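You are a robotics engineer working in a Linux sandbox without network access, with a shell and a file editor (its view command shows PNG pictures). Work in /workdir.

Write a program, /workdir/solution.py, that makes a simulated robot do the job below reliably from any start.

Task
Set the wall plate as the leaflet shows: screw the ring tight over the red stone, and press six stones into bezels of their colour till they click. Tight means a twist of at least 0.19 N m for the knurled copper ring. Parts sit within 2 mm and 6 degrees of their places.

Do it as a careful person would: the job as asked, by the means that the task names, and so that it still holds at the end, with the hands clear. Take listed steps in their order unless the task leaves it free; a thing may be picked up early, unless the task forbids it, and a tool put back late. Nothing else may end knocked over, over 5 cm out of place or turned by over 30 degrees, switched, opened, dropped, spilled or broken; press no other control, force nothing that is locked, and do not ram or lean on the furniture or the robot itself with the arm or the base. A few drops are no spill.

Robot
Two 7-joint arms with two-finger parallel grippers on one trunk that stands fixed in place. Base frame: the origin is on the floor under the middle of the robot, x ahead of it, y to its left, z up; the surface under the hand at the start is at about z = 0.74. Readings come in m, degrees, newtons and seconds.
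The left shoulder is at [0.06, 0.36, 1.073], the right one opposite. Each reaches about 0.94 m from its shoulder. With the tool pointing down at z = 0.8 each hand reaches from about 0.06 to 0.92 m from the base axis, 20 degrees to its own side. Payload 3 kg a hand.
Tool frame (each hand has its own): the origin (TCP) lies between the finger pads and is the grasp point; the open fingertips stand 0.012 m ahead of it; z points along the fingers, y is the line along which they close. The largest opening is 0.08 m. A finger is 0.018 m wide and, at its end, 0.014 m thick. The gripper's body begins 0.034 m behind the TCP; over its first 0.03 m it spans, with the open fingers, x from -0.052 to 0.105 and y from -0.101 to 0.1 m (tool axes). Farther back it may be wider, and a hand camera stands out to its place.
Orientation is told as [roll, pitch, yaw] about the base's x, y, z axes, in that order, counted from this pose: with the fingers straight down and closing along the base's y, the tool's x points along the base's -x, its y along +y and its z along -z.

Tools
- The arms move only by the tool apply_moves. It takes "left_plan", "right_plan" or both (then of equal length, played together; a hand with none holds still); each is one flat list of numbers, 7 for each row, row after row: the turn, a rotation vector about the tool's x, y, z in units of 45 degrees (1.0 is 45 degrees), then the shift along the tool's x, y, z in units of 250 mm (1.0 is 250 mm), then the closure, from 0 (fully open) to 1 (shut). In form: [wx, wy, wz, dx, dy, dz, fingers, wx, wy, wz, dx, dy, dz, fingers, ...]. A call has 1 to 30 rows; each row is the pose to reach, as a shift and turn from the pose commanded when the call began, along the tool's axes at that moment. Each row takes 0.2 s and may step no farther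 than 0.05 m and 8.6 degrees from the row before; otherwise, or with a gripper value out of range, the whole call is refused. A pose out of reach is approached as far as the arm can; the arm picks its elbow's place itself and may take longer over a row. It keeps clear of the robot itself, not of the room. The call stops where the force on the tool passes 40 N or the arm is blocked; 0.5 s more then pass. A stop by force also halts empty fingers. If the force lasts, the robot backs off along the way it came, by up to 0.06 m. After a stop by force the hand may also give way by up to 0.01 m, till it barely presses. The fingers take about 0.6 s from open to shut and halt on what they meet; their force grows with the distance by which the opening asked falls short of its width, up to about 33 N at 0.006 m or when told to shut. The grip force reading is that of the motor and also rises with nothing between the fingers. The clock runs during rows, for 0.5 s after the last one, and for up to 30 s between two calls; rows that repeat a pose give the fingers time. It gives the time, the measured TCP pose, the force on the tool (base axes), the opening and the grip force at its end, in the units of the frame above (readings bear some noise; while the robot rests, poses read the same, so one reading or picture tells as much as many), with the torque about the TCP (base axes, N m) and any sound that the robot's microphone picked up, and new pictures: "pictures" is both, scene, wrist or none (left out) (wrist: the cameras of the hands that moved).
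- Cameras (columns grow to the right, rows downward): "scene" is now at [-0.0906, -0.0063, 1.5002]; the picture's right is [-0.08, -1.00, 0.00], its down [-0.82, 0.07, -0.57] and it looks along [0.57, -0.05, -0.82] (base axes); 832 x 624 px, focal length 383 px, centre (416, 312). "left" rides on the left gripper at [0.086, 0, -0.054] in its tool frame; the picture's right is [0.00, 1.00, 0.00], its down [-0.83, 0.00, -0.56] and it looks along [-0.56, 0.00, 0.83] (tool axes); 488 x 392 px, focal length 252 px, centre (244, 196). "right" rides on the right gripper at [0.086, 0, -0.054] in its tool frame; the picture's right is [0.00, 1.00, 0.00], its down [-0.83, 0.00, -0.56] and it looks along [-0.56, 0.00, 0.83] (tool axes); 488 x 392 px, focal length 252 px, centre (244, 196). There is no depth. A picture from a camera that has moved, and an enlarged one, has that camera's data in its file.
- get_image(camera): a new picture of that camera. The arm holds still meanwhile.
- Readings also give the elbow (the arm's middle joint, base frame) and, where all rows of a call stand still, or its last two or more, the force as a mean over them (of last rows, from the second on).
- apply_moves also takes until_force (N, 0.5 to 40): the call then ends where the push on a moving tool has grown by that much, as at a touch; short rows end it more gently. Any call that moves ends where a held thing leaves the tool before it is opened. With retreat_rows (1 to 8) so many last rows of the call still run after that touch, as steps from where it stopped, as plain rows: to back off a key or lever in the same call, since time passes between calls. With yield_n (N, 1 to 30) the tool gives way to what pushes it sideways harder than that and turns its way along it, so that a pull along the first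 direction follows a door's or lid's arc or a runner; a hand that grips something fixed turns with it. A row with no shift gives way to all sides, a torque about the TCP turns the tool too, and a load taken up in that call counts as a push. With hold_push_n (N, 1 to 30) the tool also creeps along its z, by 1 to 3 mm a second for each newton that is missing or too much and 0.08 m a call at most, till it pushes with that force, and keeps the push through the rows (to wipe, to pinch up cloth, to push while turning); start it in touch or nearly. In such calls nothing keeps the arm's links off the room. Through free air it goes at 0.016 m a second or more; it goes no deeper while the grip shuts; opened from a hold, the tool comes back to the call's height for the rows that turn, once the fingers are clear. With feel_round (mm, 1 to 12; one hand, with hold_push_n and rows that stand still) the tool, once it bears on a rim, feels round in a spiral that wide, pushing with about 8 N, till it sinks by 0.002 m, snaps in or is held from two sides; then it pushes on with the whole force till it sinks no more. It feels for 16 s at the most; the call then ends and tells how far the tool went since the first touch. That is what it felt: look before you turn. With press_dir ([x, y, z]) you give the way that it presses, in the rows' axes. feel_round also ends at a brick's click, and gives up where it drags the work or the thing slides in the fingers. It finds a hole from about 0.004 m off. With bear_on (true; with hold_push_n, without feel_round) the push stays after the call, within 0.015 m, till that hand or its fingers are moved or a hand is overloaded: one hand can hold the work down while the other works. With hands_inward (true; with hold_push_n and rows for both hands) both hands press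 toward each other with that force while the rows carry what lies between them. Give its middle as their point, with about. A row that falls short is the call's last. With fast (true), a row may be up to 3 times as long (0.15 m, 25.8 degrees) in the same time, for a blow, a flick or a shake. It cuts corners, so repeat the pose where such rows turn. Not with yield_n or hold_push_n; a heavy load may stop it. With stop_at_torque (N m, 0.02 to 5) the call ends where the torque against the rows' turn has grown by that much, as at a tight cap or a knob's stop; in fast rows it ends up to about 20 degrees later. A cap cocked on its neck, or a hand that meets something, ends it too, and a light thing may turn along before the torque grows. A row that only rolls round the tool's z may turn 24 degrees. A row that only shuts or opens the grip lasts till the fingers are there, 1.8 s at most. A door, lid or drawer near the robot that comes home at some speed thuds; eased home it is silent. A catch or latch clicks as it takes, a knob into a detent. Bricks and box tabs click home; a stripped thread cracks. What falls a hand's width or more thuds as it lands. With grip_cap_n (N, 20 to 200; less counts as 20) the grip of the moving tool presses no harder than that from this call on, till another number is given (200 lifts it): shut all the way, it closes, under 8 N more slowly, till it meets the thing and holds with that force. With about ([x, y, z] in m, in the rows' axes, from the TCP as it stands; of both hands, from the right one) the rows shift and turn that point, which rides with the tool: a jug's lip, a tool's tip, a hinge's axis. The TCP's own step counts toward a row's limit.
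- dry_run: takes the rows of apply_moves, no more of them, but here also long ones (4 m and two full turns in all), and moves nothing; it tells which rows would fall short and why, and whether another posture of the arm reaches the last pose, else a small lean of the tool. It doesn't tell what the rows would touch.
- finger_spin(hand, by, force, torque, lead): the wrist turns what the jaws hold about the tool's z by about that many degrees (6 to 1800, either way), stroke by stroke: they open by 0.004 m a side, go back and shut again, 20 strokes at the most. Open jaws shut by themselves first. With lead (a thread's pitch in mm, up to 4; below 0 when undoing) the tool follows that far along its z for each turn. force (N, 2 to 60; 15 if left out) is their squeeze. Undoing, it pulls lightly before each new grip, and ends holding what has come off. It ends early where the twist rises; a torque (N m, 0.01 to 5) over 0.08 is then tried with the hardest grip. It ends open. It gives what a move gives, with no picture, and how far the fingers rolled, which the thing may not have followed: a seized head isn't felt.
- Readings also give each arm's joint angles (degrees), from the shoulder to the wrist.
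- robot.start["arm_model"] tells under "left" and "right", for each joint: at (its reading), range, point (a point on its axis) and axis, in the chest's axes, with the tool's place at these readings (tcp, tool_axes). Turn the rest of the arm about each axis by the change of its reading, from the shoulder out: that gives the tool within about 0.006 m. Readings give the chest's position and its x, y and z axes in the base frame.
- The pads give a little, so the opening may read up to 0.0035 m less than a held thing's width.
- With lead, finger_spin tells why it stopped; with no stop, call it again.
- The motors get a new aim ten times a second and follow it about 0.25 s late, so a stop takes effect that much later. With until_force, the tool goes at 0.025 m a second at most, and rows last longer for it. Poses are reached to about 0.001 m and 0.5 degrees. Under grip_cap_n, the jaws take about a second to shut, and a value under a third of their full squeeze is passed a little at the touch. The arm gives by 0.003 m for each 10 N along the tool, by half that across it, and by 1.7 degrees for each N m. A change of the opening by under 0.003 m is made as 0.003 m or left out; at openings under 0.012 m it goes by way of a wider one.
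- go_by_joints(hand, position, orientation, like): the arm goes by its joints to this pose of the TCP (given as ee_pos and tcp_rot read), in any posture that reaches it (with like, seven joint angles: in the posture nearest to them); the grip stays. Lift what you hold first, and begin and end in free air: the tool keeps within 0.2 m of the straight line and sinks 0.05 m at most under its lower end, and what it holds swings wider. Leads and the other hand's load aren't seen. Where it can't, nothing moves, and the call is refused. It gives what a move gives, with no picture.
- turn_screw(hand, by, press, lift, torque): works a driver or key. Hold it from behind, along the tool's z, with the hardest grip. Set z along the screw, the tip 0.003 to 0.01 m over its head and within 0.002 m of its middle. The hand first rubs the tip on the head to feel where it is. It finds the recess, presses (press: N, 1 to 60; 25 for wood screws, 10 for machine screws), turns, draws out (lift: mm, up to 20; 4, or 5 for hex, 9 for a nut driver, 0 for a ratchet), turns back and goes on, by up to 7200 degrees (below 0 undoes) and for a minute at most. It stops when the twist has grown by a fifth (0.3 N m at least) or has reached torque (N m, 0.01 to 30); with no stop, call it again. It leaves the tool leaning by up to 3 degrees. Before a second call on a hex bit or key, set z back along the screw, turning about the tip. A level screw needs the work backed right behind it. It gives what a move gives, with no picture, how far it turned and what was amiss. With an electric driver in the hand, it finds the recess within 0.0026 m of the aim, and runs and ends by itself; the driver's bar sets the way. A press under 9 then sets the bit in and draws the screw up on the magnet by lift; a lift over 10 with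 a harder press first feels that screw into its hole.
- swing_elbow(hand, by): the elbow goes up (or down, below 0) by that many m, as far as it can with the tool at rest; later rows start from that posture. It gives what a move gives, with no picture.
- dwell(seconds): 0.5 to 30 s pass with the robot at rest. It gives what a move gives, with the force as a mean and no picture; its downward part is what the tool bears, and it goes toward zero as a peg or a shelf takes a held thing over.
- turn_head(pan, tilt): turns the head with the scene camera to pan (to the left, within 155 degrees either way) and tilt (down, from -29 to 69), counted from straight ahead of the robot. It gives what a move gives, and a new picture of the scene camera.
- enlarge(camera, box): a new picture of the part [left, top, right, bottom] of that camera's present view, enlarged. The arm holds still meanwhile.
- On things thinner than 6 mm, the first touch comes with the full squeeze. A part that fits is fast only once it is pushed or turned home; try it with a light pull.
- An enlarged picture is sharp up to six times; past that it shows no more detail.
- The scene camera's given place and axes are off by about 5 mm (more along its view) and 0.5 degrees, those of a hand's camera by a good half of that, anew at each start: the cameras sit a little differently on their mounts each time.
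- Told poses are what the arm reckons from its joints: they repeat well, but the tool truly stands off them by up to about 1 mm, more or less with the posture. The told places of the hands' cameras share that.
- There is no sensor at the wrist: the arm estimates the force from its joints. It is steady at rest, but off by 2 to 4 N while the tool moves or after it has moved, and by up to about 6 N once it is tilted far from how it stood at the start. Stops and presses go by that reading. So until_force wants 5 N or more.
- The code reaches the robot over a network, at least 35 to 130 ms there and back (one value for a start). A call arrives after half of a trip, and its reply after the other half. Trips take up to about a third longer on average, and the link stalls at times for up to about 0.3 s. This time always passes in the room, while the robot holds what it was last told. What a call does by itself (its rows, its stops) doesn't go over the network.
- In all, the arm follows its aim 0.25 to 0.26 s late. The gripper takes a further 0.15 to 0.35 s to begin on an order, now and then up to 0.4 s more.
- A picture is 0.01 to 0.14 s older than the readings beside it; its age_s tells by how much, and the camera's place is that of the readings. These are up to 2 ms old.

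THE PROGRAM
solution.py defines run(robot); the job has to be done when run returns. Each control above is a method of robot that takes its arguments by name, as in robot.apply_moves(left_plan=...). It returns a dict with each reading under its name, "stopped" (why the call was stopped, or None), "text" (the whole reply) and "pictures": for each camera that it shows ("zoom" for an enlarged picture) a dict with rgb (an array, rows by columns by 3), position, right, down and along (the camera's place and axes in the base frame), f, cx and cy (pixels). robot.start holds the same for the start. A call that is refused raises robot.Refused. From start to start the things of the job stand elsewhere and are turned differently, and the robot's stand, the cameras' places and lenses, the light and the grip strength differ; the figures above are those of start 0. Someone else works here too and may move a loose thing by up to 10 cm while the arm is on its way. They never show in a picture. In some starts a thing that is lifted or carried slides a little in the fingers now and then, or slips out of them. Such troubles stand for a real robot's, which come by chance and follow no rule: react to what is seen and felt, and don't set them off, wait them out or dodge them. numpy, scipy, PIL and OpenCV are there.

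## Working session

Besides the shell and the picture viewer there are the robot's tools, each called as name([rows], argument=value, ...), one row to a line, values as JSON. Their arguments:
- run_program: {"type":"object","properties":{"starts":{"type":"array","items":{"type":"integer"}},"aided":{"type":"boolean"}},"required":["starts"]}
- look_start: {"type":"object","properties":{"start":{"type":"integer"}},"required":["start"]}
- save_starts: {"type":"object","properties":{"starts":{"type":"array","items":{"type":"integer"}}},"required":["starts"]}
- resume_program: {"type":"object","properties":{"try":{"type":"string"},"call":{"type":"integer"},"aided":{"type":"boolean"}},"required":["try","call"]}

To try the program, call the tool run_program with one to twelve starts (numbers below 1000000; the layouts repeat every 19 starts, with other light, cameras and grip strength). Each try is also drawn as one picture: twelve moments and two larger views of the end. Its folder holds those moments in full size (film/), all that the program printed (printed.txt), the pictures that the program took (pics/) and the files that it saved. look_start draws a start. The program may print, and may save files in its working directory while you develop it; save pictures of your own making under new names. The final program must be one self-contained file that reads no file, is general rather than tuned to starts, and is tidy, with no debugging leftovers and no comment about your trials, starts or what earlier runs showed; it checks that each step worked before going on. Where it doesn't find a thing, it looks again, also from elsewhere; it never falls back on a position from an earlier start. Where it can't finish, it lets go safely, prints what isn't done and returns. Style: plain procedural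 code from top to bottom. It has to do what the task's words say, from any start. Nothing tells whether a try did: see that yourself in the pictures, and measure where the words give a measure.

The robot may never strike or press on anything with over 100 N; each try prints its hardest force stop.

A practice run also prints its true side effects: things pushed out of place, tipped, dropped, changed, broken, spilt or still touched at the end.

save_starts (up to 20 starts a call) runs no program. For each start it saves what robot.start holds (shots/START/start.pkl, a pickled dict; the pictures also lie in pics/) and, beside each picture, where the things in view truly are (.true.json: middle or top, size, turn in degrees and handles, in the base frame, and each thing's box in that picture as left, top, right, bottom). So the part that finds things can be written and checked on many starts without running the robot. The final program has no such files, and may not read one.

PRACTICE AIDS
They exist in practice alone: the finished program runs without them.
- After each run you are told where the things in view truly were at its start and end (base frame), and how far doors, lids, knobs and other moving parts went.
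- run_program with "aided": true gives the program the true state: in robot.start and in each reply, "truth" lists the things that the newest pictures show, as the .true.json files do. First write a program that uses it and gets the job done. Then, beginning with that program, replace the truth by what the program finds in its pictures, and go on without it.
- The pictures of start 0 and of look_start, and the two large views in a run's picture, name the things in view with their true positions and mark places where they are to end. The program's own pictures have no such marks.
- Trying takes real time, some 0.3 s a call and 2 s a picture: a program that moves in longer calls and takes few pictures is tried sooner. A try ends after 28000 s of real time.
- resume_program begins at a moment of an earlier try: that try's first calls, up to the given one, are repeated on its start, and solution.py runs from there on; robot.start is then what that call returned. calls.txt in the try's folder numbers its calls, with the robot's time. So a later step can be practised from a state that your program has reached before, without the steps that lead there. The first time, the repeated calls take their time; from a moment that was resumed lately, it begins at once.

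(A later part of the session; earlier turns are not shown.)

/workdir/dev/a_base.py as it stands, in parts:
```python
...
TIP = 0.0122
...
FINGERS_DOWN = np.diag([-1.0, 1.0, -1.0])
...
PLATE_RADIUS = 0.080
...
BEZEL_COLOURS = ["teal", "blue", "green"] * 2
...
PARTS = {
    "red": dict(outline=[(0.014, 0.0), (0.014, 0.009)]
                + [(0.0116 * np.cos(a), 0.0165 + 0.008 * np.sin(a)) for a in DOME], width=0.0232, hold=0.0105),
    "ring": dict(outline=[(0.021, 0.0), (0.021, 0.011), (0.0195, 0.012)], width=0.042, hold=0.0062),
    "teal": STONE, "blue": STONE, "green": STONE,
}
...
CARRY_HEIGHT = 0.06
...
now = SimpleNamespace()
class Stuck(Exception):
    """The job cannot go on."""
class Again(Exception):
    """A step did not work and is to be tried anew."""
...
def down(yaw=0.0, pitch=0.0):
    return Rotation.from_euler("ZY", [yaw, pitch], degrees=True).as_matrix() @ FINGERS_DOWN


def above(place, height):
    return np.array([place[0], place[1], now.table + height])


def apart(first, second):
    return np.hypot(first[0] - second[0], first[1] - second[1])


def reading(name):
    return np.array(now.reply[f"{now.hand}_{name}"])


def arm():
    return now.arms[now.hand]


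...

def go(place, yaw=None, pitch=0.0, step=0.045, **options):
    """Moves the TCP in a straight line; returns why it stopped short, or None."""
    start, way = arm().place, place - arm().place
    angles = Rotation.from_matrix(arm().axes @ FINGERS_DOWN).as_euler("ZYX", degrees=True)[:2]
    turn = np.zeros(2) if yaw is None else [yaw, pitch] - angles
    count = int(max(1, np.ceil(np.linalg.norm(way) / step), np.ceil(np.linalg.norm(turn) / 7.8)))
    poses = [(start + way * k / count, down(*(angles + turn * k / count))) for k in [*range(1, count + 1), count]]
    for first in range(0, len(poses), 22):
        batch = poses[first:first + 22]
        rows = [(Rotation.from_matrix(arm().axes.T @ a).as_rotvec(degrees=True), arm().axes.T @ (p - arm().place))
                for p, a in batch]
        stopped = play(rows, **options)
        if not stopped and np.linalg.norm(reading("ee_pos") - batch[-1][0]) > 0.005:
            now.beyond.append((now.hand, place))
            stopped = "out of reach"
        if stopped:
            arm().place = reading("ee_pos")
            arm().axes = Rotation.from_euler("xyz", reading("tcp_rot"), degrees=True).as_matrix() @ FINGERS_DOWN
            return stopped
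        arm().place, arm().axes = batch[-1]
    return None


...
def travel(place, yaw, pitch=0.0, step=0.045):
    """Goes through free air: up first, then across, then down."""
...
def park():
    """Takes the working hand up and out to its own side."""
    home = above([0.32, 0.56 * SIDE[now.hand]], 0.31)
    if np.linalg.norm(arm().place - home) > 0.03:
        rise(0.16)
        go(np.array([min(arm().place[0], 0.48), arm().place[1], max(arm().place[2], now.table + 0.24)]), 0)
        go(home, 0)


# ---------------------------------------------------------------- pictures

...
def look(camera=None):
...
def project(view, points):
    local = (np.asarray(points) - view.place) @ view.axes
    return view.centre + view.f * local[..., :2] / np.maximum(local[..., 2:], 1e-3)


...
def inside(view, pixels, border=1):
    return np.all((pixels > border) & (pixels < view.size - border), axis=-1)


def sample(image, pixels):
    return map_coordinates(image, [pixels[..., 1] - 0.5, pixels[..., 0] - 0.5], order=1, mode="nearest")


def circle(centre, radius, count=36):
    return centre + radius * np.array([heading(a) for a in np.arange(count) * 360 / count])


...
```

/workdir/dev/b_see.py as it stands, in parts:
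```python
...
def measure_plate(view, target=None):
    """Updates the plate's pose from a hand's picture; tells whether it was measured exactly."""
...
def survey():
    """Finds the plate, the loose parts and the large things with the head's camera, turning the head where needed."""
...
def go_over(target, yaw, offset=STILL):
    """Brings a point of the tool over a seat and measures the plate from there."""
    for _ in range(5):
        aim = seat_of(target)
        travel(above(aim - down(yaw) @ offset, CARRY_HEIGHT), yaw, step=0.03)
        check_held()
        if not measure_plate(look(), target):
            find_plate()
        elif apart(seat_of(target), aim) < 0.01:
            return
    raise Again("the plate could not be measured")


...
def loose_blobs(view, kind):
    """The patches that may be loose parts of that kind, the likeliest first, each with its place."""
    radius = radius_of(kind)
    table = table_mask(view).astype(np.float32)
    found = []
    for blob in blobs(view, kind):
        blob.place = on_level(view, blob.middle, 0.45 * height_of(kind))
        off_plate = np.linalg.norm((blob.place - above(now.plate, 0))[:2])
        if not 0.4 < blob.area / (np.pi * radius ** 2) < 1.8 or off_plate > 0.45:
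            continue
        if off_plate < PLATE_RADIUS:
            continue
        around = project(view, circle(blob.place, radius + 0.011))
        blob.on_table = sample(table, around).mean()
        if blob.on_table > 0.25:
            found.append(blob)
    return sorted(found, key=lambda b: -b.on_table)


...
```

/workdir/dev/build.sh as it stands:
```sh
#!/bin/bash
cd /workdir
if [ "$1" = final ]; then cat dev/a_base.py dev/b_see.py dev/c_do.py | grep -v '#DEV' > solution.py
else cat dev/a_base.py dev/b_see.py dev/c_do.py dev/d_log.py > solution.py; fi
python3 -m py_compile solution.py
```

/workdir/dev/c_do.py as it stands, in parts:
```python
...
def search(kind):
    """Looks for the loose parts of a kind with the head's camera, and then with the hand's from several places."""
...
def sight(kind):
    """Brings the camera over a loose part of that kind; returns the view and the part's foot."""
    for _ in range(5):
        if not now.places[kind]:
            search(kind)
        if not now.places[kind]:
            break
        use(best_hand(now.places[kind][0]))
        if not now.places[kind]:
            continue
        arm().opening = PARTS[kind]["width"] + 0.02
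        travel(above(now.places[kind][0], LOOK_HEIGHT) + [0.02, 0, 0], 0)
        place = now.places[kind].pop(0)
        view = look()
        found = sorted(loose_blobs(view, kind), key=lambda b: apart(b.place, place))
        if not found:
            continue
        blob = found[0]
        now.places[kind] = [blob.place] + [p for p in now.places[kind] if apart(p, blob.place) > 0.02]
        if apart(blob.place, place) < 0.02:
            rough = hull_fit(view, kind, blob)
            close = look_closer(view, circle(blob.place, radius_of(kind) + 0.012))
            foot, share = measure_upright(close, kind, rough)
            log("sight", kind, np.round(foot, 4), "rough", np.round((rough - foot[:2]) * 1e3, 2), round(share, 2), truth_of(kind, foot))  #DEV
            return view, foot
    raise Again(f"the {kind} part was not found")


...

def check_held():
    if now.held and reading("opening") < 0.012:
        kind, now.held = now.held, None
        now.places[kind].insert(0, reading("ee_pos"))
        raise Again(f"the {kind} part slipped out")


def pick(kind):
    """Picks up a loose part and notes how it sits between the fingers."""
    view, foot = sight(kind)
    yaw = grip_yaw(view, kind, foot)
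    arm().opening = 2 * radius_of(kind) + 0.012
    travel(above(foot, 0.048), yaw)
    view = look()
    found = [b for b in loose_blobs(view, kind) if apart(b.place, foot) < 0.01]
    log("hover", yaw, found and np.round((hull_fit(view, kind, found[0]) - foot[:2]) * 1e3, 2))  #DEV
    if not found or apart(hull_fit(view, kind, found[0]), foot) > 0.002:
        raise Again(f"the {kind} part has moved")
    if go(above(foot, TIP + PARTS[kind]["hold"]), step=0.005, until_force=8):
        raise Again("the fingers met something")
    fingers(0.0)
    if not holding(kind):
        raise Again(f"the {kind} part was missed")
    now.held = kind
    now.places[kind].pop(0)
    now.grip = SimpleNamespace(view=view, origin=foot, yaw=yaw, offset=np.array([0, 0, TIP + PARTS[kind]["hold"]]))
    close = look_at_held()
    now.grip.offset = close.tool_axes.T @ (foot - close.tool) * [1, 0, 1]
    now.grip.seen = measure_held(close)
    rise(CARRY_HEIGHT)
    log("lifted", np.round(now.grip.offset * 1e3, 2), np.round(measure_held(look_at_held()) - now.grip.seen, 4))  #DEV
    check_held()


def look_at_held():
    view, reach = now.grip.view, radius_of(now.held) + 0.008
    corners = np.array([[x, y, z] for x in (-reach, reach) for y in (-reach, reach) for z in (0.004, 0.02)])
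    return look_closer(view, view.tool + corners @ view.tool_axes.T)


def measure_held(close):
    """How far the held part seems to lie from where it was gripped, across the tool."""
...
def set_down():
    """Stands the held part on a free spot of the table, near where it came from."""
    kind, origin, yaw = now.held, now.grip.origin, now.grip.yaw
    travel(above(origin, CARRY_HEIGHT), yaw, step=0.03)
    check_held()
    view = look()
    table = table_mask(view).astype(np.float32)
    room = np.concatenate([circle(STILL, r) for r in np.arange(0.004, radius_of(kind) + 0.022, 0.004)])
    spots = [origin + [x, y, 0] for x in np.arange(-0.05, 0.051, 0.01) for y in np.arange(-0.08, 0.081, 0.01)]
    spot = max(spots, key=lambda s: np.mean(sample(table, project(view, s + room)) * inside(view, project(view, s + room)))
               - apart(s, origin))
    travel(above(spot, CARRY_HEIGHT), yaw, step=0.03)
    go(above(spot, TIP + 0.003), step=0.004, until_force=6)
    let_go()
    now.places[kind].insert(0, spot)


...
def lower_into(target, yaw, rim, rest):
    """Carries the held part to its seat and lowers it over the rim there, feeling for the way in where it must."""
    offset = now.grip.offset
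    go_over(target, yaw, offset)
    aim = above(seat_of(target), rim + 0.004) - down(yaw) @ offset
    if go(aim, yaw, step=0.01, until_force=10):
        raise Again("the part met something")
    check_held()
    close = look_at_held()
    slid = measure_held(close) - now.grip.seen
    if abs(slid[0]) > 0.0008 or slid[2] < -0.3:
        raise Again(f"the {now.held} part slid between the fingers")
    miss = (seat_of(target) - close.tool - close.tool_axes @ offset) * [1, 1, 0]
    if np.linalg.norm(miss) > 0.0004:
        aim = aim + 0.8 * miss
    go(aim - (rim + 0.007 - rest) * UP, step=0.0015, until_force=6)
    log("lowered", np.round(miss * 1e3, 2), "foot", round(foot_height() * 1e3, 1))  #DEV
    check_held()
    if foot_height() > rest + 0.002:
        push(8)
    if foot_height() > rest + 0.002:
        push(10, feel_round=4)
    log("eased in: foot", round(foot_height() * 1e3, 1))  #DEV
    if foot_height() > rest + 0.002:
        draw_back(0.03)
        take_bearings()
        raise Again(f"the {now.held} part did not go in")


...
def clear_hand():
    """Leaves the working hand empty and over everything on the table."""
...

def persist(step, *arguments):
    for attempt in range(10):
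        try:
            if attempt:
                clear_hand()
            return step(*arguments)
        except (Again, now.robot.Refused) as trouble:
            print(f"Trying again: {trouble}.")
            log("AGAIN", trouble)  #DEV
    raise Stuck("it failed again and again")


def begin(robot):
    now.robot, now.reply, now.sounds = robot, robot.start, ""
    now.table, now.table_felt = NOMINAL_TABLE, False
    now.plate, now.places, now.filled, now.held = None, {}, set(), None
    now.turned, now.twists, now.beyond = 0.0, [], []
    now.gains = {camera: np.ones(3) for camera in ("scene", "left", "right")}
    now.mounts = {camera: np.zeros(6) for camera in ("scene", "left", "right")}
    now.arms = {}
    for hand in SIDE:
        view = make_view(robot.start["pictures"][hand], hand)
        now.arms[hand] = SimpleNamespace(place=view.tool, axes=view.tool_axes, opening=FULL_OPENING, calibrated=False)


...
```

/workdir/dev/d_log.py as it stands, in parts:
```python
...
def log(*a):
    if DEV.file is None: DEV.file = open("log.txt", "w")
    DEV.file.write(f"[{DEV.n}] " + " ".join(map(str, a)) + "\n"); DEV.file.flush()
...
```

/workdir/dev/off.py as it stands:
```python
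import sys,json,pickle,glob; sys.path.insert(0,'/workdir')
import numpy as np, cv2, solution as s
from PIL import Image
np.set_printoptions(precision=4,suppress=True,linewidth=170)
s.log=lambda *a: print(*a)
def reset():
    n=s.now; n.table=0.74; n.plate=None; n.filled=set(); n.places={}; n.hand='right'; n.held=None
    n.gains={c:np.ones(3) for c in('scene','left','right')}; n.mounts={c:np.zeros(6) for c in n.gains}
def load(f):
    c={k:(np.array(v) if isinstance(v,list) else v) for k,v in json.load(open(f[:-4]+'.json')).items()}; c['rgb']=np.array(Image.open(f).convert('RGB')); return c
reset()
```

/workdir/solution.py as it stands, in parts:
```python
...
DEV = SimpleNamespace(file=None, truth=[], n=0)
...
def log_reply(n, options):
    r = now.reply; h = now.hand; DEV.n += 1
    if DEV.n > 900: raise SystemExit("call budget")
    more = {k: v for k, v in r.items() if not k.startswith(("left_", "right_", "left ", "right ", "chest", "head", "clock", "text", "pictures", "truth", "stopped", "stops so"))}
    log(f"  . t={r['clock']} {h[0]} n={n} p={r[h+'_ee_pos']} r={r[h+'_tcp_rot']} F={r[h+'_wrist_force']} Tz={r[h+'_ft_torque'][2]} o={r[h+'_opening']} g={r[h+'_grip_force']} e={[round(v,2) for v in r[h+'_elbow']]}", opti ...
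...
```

View /workdir/start0/pics/000_scene.png

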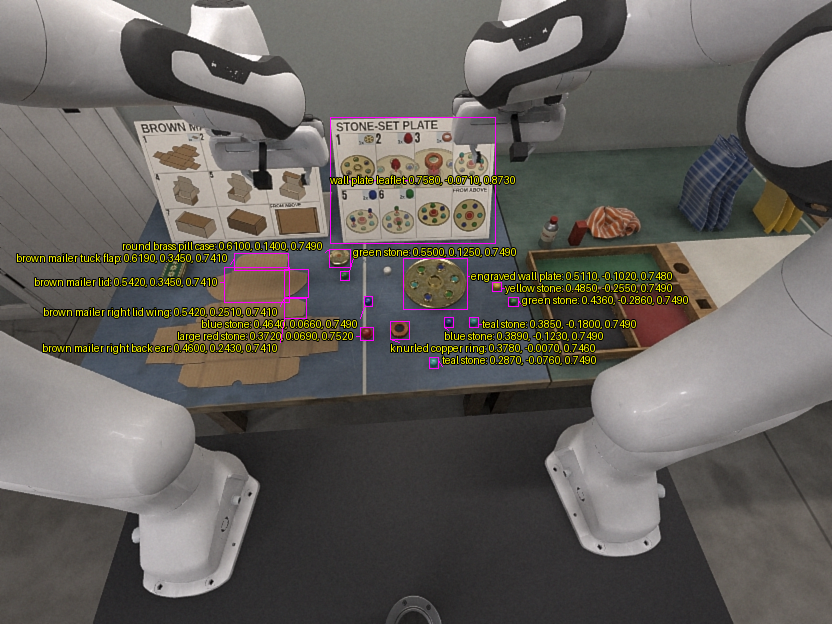

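```bash
cd /workdir && ls runs | tr '\n' ' '; ls runs/013_start4/ runs/013_start4/pics | head -40; cat dev/x1.py; grep -n "survey" runs/013_start*/log.txt | cut -c1-420
```

```text
002_start0 003_start0 004_start0 005_start0 006_start0 007_start0 008_start0 009_start0 010_start0 011_start1 011_start2 011_start7 012_start1 012_start2 012_start3 013_start10 013_start11 013_start4 013_start5 013_start6 013_start7 013_start8 013_start9 014_start11 014_start6 runs/013_start4/:
calls.txt
film
film.png
log.txt
pics
printed.txt
solution.py

runs/013_start4/pics:
000_left.json
000_left.png
000_right.json
000_right.png
000_scene.json
000_scene.png
006_scene.json
006_scene.png
007_scene.json
007_scene.png
008_zoom.json
008_zoom.png
011_right.json
011_right.png
014_right.json
014_right.png
016_right.json
016_right.png
019_right.json
019_right.png
022_right.json
022_right.png
025_right.json
025_right.png
028_right.json
028_right.png
033_right.json
033_right.png
034_zoom.json
034_zoom.png

def run(robot):
    begin(robot)
    now.hand = "left"; park(); now.hand = "right"
    survey(); use("right")
    log("joints", now.reply["right_joint angles"])
    if abs(now.plate[0]-0.6) < 0.02:
        arm().opening = 0.03
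        for yaw, spot in ((-90, [0.33, 0.04]),):
            for pitch in (45, 55, 65, -30):
                try:
                    travel(above(spot, 0.08), yaw, pitch)
                    st = go(above(spot, 0.008), step=0.004, until_force=6)
                    log("PROBE", yaw, pitch, reading("ee_pos"), st and st[:60], now.reply["right_joint angles"])
                    look("scene")
                    go(above(spot, 0.08))
                except Again as e: log("PROBE fail", yaw, pitch, reading("ee_pos"))
        travel(above(spot, 0.1), 0)
    for n in range(22):
        if DEV.n > 800: break
        kind = ["teal", "blue", "green", "red"][n % 4]
        try:
            pick(kind)
            travel(above(bezel_place(now.plate, n % 6), CARRY_HEIGHT), 30, step=0.03); check_held()
            measure_held(look_at_held())
            set_down()
        except Again as e:
            log("AGAIN", e, reading("ee_pos"))
            if not now.held:
                rise(0.1); look(); log("AFTER", truth_of(kind, reading("ee_pos")))
            try: clear_hand()
            except Again: pass
runs/013_start10/log.txt:5:[6] survey [0.4576, -0.0333, -182.7143] {'red': [[0.359, -0.186, 0.751]], 'ring': [[0.537, 0.169, 0.745]], 'teal': [[0.294, 0.117, 0.749], [0.461, -0.187, 0.749]], 'blue': [[0.306, -0.019, 0.749], [0.418, 0.087, 0.749]], 'green': [[0.341, 0.112, 0.749], [0.469, 0.079, 0.749]]}
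runs/013_start11/log.txt:5:[6] survey [0.6063, -0.0574, -90.4643] {'red': [[0.455, -0.156, 0.751]], 'ring': [[0.386, -0.045, 0.745]], 'teal': [[0.423, -0.109, 0.749], [0.457, 0.14, 0.749]], 'blue': [[0.376, -0.142, 0.749], [0.666, -0.233, 0.749]], 'green': [[0.524, -0.177, 0.749], [0.547, 0.099, 0.749]]}
runs/013_start11/log.txt:60:[63] survey [0.6062, -0.0575, -90.2339] {'red': [], 'ring': [[0.388, -0.051, 0.746]], 'teal': [[0.423, -0.109, 0.749], [0.457, 0.14, 0.749]], 'blue': [[0.376, -0.142, 0.749], [0.666, -0.233, 0.749]], 'green': [[0.524, -0.177, 0.749], [0.546, 0.099, 0.749]]}
runs/013_start4/log.txt:5:[6] survey [0.4991, -0.1383, 273.0492] {'red': [[0.361, -0.06, 0.751]], 'ring': [[0.343, -0.154, 0.745]], 'teal': [[0.274, -0.007, 0.749], [0.319, -0.287, 0.749]], 'blue': [[0.355, -0.217, 0.749], [0.434, 0.082, 0.749], [0.847, 0.034, 0.749]], 'green': [[0.269, -0.263, 0.749], [0.561, -0.264, 0.749]]}
runs/013_start4/log.txt:265:[241] survey [0.5006, -0.1383, 273.8432] {'red': [], 'ring': [], 'teal': [], 'blue': [], 'green': [[0.268, -0.259, 0.749]]}
runs/013_start4/log.txt:272:[248] survey [0.5007, -0.1384, 273.0788] {'red': [], 'ring': [], 'teal': [], 'blue': [[0.846, 0.033, 0.749]], 'green': [[0.268, -0.262, 0.749]]}
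runs/013_start4/log.txt:279:[255] survey [0.4994, -0.1373, 272.5075] {'red': [], 'ring': [], 'teal': [], 'blue': [[0.846, 0.033, 0.749]], 'green': [[0.268, -0.26, 0.749]]}
runs/013_start4/log.txt:286:[262] survey [0.5007, -0.1385, 273.0543] {'red': [], 'ring': [], 'teal': [], 'blue': [[0.847, 0.033, 0.749]], 'green': [[0.268, -0.262, 0.749]]}
runs/013_start4/log.txt:293:[269] survey [0.4997, -0.1375, 272.6334] {'red': [], 'ring': [], 'teal': [], 'blue': [[0.846, 0.033, 0.749]], 'green': [[0.268, -0.261, 0.749]]}
runs/013_start4/log.txt:300:[276] survey [0.5003, -0.1382, 272.6654] {'red': [], 'ring': [], 'teal': [], 'blue': [], 'green': [[0.268, -0.262, 0.749]]}
runs/013_start4/log.txt:307:[283] survey [0.4998, -0.1378, 272.6217] {'red': [], 'ring': [], 'teal': [], 'blue': [], 'green': [[0.268, -0.262, 0.749]]}
runs/013_start4/log.txt:314:[290] survey [0.5007, -0.1383, 273.7086] {'red': [], 'ring': [], 'teal': [], 'blue': [[0.847, 0.033, 0.749]], 'green': [[0.268, -0.26, 0.749]]}
runs/013_start5/log.txt:5:[6] survey [0.4554, 0.0297, 247.1] {'red': [[0.279, 0.051, 0.751]], 'ring': [], 'teal': [[0.322, -0.023, 0.749], [0.439, 0.179, 0.749]], 'blue': [[0.326, -0.131, 0.749], [0.381, 0.182, 0.749]], 'green': [[0.589, 0.069, 0.749], [0.598, -0.124, 0.749]]}
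runs/013_start5/log.txt:45:[48] survey [0.4557, 0.0299, 247.2571] {'red': [], 'ring': [], 'teal': [[0.323, -0.023, 0.748], [0.439, 0.179, 0.748]], 'blue': [[0.326, -0.131, 0.748], [0.382, 0.182, 0.748]], 'green': [[0.589, 0.069, 0.748], [0.599, -0.124, 0.748]]}
runs/013_start5/log.txt:47:[50] survey [0.4558, 0.0298, 247.1216] {'red': [], 'ring': [], 'teal': [[0.323, -0.023, 0.748], [0.439, 0.179, 0.748]], 'blue': [[0.326, -0.131, 0.748], [0.381, 0.182, 0.748]], 'green': [[0.589, 0.069, 0.748], [0.599, -0.124, 0.748]]}
runs/013_start5/log.txt:49:[52] survey [0.4558, 0.0298, 247.158] {'red': [], 'ring': [], 'teal': [[0.323, -0.023, 0.748], [0.439, 0.179, 0.748]], 'blue': [[0.326, -0.131, 0.748], [0.382, 0.182, 0.748]], 'green': [[0.589, 0.069, 0.748], [0.599, -0.124, 0.748]]}
runs/013_start5/log.txt:51:[54] survey [0.4558, 0.0298, 247.1183] {'red': [], 'ring': [], 'teal': [[0.322, -0.023, 0.748], [0.439, 0.179, 0.748]], 'blue': [[0.326, -0.131, 0.748], [0.381, 0.182, 0.748]], 'green': [[0.589, 0.069, 0.748], [0.599, -0.124, 0.748]]}
runs/013_start5/log.txt:53:[56] survey [0.4558, 0.0298, 247.1243] {'red': [], 'ring': [], 'teal': [[0.323, -0.023, 0.748], [0.439, 0.179, 0.748]], 'blue': [[0.326, -0.131, 0.748], [0.382, 0.182, 0.748]], 'green': [[0.589, 0.069, 0.748], [0.599, -0.124, 0.748]]}
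runs/013_start5/log.txt:55:[58] survey [0.4558, 0.0298, 247.1242] {'red': [], 'ring': [], 'teal': [[0.323, -0.023, 0.748], [0.44, 0.179, 0.748]], 'blue': [[0.326, -0.131, 0.748], [0.381, 0.182, 0.748]], 'green': [[0.589, 0.069, 0.748], [0.599, -0.124, 0.748]]}
runs/013_start5/log.txt:57:[60] survey [0.4558, 0.0298, 247.1209] {'red': [], 'ring': [], 'teal': [[0.323, -0.023, 0.748], [0.439, 0.179, 0.748]], 'blue': [[0.326, -0.131, 0.748], [0.382, 0.182, 0.748]], 'green': [[0.59, 0.069, 0.748], [0.599, -0.124, 0.748]]}
runs/013_start5/log.txt:59:[62] survey [0.4558, 0.0298, 247.1274] {'red': [], 'ring': [], 'teal': [[0.323, -0.023, 0.748], [0.439, 0.179, 0.748]], 'blue': [[0.326, -0.131, 0.748], [0.381, 0.182, 0.748]], 'green': [[0.589, 0.069, 0.748], [0.599, -0.124, 0.748]]}
runs/013_start5/log.txt:61:[64] survey [0.4558, 0.0298, 247.1264] {'red': [], 'ring': [], 'teal': [[0.322, -0.023, 0.748], [0.439, 0.179, 0.748]], 'blue': [[0.326, -0.131, 0.748], [0.382, 0.182, 0.748]], 'green': [[0.589, 0.069, 0.748], [0.599, -0.124, 0.748]]}
runs/013_start5/log.txt:63:[66] survey [0.4558, 0.0298, 247.1206] {'red': [], 'ring': [], 'teal': [[0.323, -0.023, 0.748], [0.439, 0.179, 0.748]], 'blue': [[0.326, -0.131, 0.748], [0.382, 0.182, 0.748]], 'green': [[0.589, 0.069, 0.748], [0.599, -0.124, 0.748]]}
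runs/013_start6/log.txt:5:[6] survey [0.4493, 0.0212, -18.8714] {'red': [[0.338, 0.188, 0.751]], 'ring': [[0.351, -0.139, 0.745]], 'teal': [[0.301, -0.056, 0.749], [0.529, 0.166, 0.749]], 'blue': [[0.598, -0.186, 0.749], [0.387, 0.175, 0.749]], 'green': [[0.448, -0.148, 0.749], [0.495, -0.157, 0.749]]}
runs/013_start7/log.txt:5:[6] survey [0.4374, -0.1212, -75.6495] {'red': [[0.303, -0.168, 0.751]], 'ring': [[0.366, 0.062, 0.745]], 'teal': [[0.388, 0.007, 0.749], [0.237, -0.264, 0.749]], 'blue': [[0.284, -0.122, 0.749], [0.427, 0.044, 0.749]], 'green': [[0.302, -0.292, 0.749], [0.55, 0.071, 0.749]]}
runs/013_start8/log.txt:5:[6] survey [0.4567, 0.0443, -272.4972] {'red': [[0.371, 0.19, 0.751]], 'ring': [[0.482, 0.219, 0.745]], 'teal': [[0.289, 0.079, 0.749], [0.339, -0.023, 0.749]], 'blue': [[0.303, 0.038, 0.749], [0.315, 0.174, 0.749]], 'green': [[0.304, -0.073, 0.749], [0.335, -0.12, 0.749]]}
runs/013_start9/log.txt:5:[6] survey [0.5405, -0.0849, -94.0958] {'red': [[0.426, 0.07, 0.751]], 'ring': [[0.337, -0.171, 0.745]], 'teal': [[0.385, 0.003, 0.749], [0.424, -0.023, 0.749]], 'blue': [[0.358, -0.047, 0.749], [0.481, -0.202, 0.749]], 'green': [[0.303, 0.009, 0.749], [0.578, -0.213, 0.749]]}
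```

```bash
cd /workdir && python3 - <<'E'
import re,glob,collections
d=collections.defaultdict(list)
for f in glob.glob('runs/01[234]_*/log.txt'):
    for l in open(f):
        m=re.search(r'\] sight (\w+) .*rough \[.*?\] ([\d.]+)',l)
        if m: d[m[1]].append(float(m[2]))
for k,v in d.items(): print(k,sorted(v)[:14],len(v))
E
grep -n -B4 -A2 "slipped" runs/013_start11/log.txt | cut -c1-330
```

```text
teal [0.83, 0.86, 0.88, 0.88, 0.88, 0.89, 0.89, 0.89, 0.89, 0.93, 0.93, 0.93, 0.93, 0.96] 32
blue [0.78, 0.83, 0.83, 0.85, 0.85, 0.86, 0.88, 0.88, 0.88, 0.88, 0.88, 0.88, 0.89, 0.92] 33
green [0.89, 0.92, 0.92, 0.93, 0.93, 0.93, 0.93, 0.93, 0.93, 0.94, 0.94, 0.94, 0.94, 0.94] 29
red [0.75, 0.76, 0.78, 0.79, 0.81, 0.82, 0.82, 0.82, 0.83, 0.83, 0.83, 0.85, 0.85, 0.85] 21
ring [0.62, 0.68, 0.69, 0.71, 0.71, 0.71, 0.74, 0.75, 0.75, 0.76, 0.76, 0.79] 12
50-[53]   . t=65.7 r n=3 p=[0.3816, -0.0424, 0.8002] r=[-0.1, 0.0, 9.8] F=[-1.1, 0.0, -1.0] Tz=-0.15 o=0.0306 g=0.0   stopped in row 3 (right hand): the held thing left the tool; the commanded 
51-[54] in hand [-1.31 -0.55] 0.39 TRUE [0.385, -0.049, 0.746] d=[3.2, -6.2, -36.0] yaw -142.0 tilt 0 opening 0.0306
52-[54] lifted [ 0.21 -0.   18.28] [-0.0012 -0.0004 -0.3194]
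53-[55]   . t=68.3 r n=9 p=[0.6019, -0.0547, 0.8004] r=[-0.1, 0.3, 0.2] F=[0.8, -0.5, -0.6] Tz=-0.09 o=0.0 g=32.3   
54:[55] AGAIN the ring part slipped out
55-[56]   . t=69.6 r n=3 p=[0.6017, -0.0549, 0.8404] r=[-0.1, -0.2, 0.2] F=[-1.5, 0.8, -0.8] Tz=-0.11 o=0.0622 g=0.0   
56-[57]   . t=70.7 r n=2 p=[0.622, -0.0545, 0.8406] r=[-0.1, -0.2, 0.2] F=[-0.5, 1.0, -0.7] Tz=-0.05 o=0.0622 g=0.1   
```

```bash
cd /workdir && cp -r dev dev_old2 && python3 - <<'E'
import re
def sub(path, old, new, count=1):
    s=open(path).read()
    assert s.count(old)>=1, (path, old)
    if count==1: assert s.count(old)==1, (path, old, s.count(old))
    open(path,'w').write(s.replace(old,new))
A,B,C='dev/a_base.py','dev/b_see.py','dev/c_do.py'
sub(A,'''def go(place, yaw=None''','''def check_held():
    if now.held and ("left the tool" in str(now.reply["stopped"]) or reading("opening") < now.grip.width - 0.005):
        kind, now.held = now.held, None
        now.lost = kind
        now.places[kind].insert(0, reading("ee_pos"))
        raise Again(f"the {kind} part slipped out")


def go(place, yaw=None''')
sub(A,'''.as_matrix() @ FINGERS_DOWN
            return stopped
        arm().place, arm().axes = batch[-1]
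    return None
''','''.as_matrix() @ FINGERS_DOWN
        else:
            arm().place, arm().axes = batch[-1]
        check_held()
        if stopped:
            return stopped
    return None
''')
sub(A,'''        go(home, 0)
''','''        go(home, 0)
        now.reply = now.robot.swing_elbow(hand=now.hand, by=0.3)
        log_reply(0, "swing")  #DEV
''')
sub(A,'''"""Takes the working hand up and out to its own side."""''','''"""Takes the working hand up and out to its own side, with the elbow out of the head's view."""''')
sub(B,'''        check_held()
        if not measure_plate(look(), target)''','''        if not measure_plate(look(), target)''')
sub(B,'''        off_plate = np.linalg.norm((blob.place - above(now.plate, 0))[:2])
        if not 0.4 < blob.area / (np.pi * radius ** 2) < 1.8 or off_plate > 0.45:
            continue
        if off_plate < PLATE_RADIUS:
            continue
        around = project(view, circle(blob.place, radius + 0.011))
        blob.on_table = sample(table, around).mean()
        if blob.on_table > 0.25:
            found.append(blob)
''','''        if not (0.4 < blob.area / (np.pi * radius ** 2) < 1.8 and PLATE_RADIUS < apart(blob.place, now.plate) < 0.5):
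            continue
        around = project(view, circle(blob.place, radius + 0.011))
        blob.on_table = np.mean(sample(table, around) * inside(view, around))
        on_paper = np.mean(sample(view.hsv[..., 1], around) < 0.14) > 0.4
        if blob.on_table > 0.5 or (not on_paper and any(apart(blob.place, p) < 0.12 for p in now.seen_at[kind])):
            found.append(blob)
''')
sub(C,'''def check_held():
    if now.held and reading("opening") < 0.012:
        kind, now.held = now.held, None
        now.places[kind].insert(0, reading("ee_pos"))
        raise Again(f"the {kind} part slipped out")


''','')
sub(C,'''        place = now.places[kind].pop(0)
''','''        place = now.places[kind].pop(0)
        now.seen_at[kind] = now.seen_at[kind] or [place]
''')
sub(C,'''    now.places[kind].pop(0)
    now.grip = SimpleNamespace(view=view, origin=foot, yaw=yaw, offset=np.array([0, 0, TIP + PARTS[kind]["hold"]]))
''','''    now.places[kind].pop(0)
    now.seen_at[kind] = []
    now.grip = SimpleNamespace(view=view, origin=foot, yaw=yaw, width=reading("opening"))
''')
sub(C,'''4))  #DEV
    check_held()
''','''4))  #DEV
''')
sub(C,'''    log("lifted", np.round(now.grip.offset * 1e3, 2), np.round(measure_held(look_at_held()) - now.grip.seen, 4))  #DEV
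''','')
sub(C,'''    travel(above(origin, CARRY_HEIGHT), yaw, step=0.03)
    check_held()
''','''    travel(above(origin, CARRY_HEIGHT), yaw, step=0.03)
''')
sub(C,'''        raise Again("the part met something")
    check_held()
''','''        raise Again("the part met something")
''')
sub(C,'''1e3, 1))  #DEV
    check_held()
''','''1e3, 1))  #DEV
''')
sub(C,'''step=0.005, until_force=8):
        raise Again("the fingers met something")''','''step=0.005, until_force=9):
        raise Again("the fingers met something")''')
sub(C,'''    now.turned, now.twists, now.beyond = 0.0, [], []
''','''    now.turned, now.twists, now.beyond = 0.0, [], []
    now.lost, now.seen_at = None, {kind: [] for kind in PARTS}
''')
s=open(C).read()
s=s[:s.index('def run(robot):')]+'''def look_round():
    for now.hand in ("left", "right"):
        park()
    survey()


def finish():
    clear_hand()
    park()


def run(robot):
    begin(robot)
    steps = [("find the plate", look_round), ("set the red stone", set_red), ("put the ring on", put_ring),
             ("screw the ring tight", screw_ring)]
    steps += [(f"set a {BEZEL_COLOURS[target]} stone", set_stone, target) for target in (0, 3, 1, 4, 2, 5)]
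    while steps and persist(*steps[0][1:]):
        steps.pop(0)
    if not persist(finish):
        print("The hand could not be taken clear.")
    print("Not done: " + "; ".join(step[0] for step in steps) + "." if steps else "Done.")
'''
open(C,'w').write(s)
sub(C,'''def persist(step, *arguments):
    for attempt in range(10):
        try:
            if attempt:
                clear_hand()
            return step(*arguments)
        except (Again, now.robot.Refused) as trouble:
            print(f"Trying again: {trouble}.")
            log("AGAIN", trouble)  #DEV
    raise Stuck("it failed again and again")
''','''def persist(step, *arguments):
    """Does a step, anew where it goes wrong; tells whether it was done."""
    for attempt in range(10):
        try:
            if attempt:
                clear_hand()
            step(*arguments)
            return True
        except (Again, now.robot.Refused) as trouble:
            print(f"Trouble: {trouble}.")
            log("AGAIN", trouble)  #DEV
        except Stuck as trouble:
            print(f"Giving up: {trouble}.")
            break
    return False
''')
E
sed -i 's/n.places={};/n.places={}; n.seen_at={k:[] for k in s.PARTS};/' dev/off.py
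dev/build.sh && grep -n "check_held" solution.py
```

```text
104:def check_held():
132:        check_held()
936:    check_held()
```

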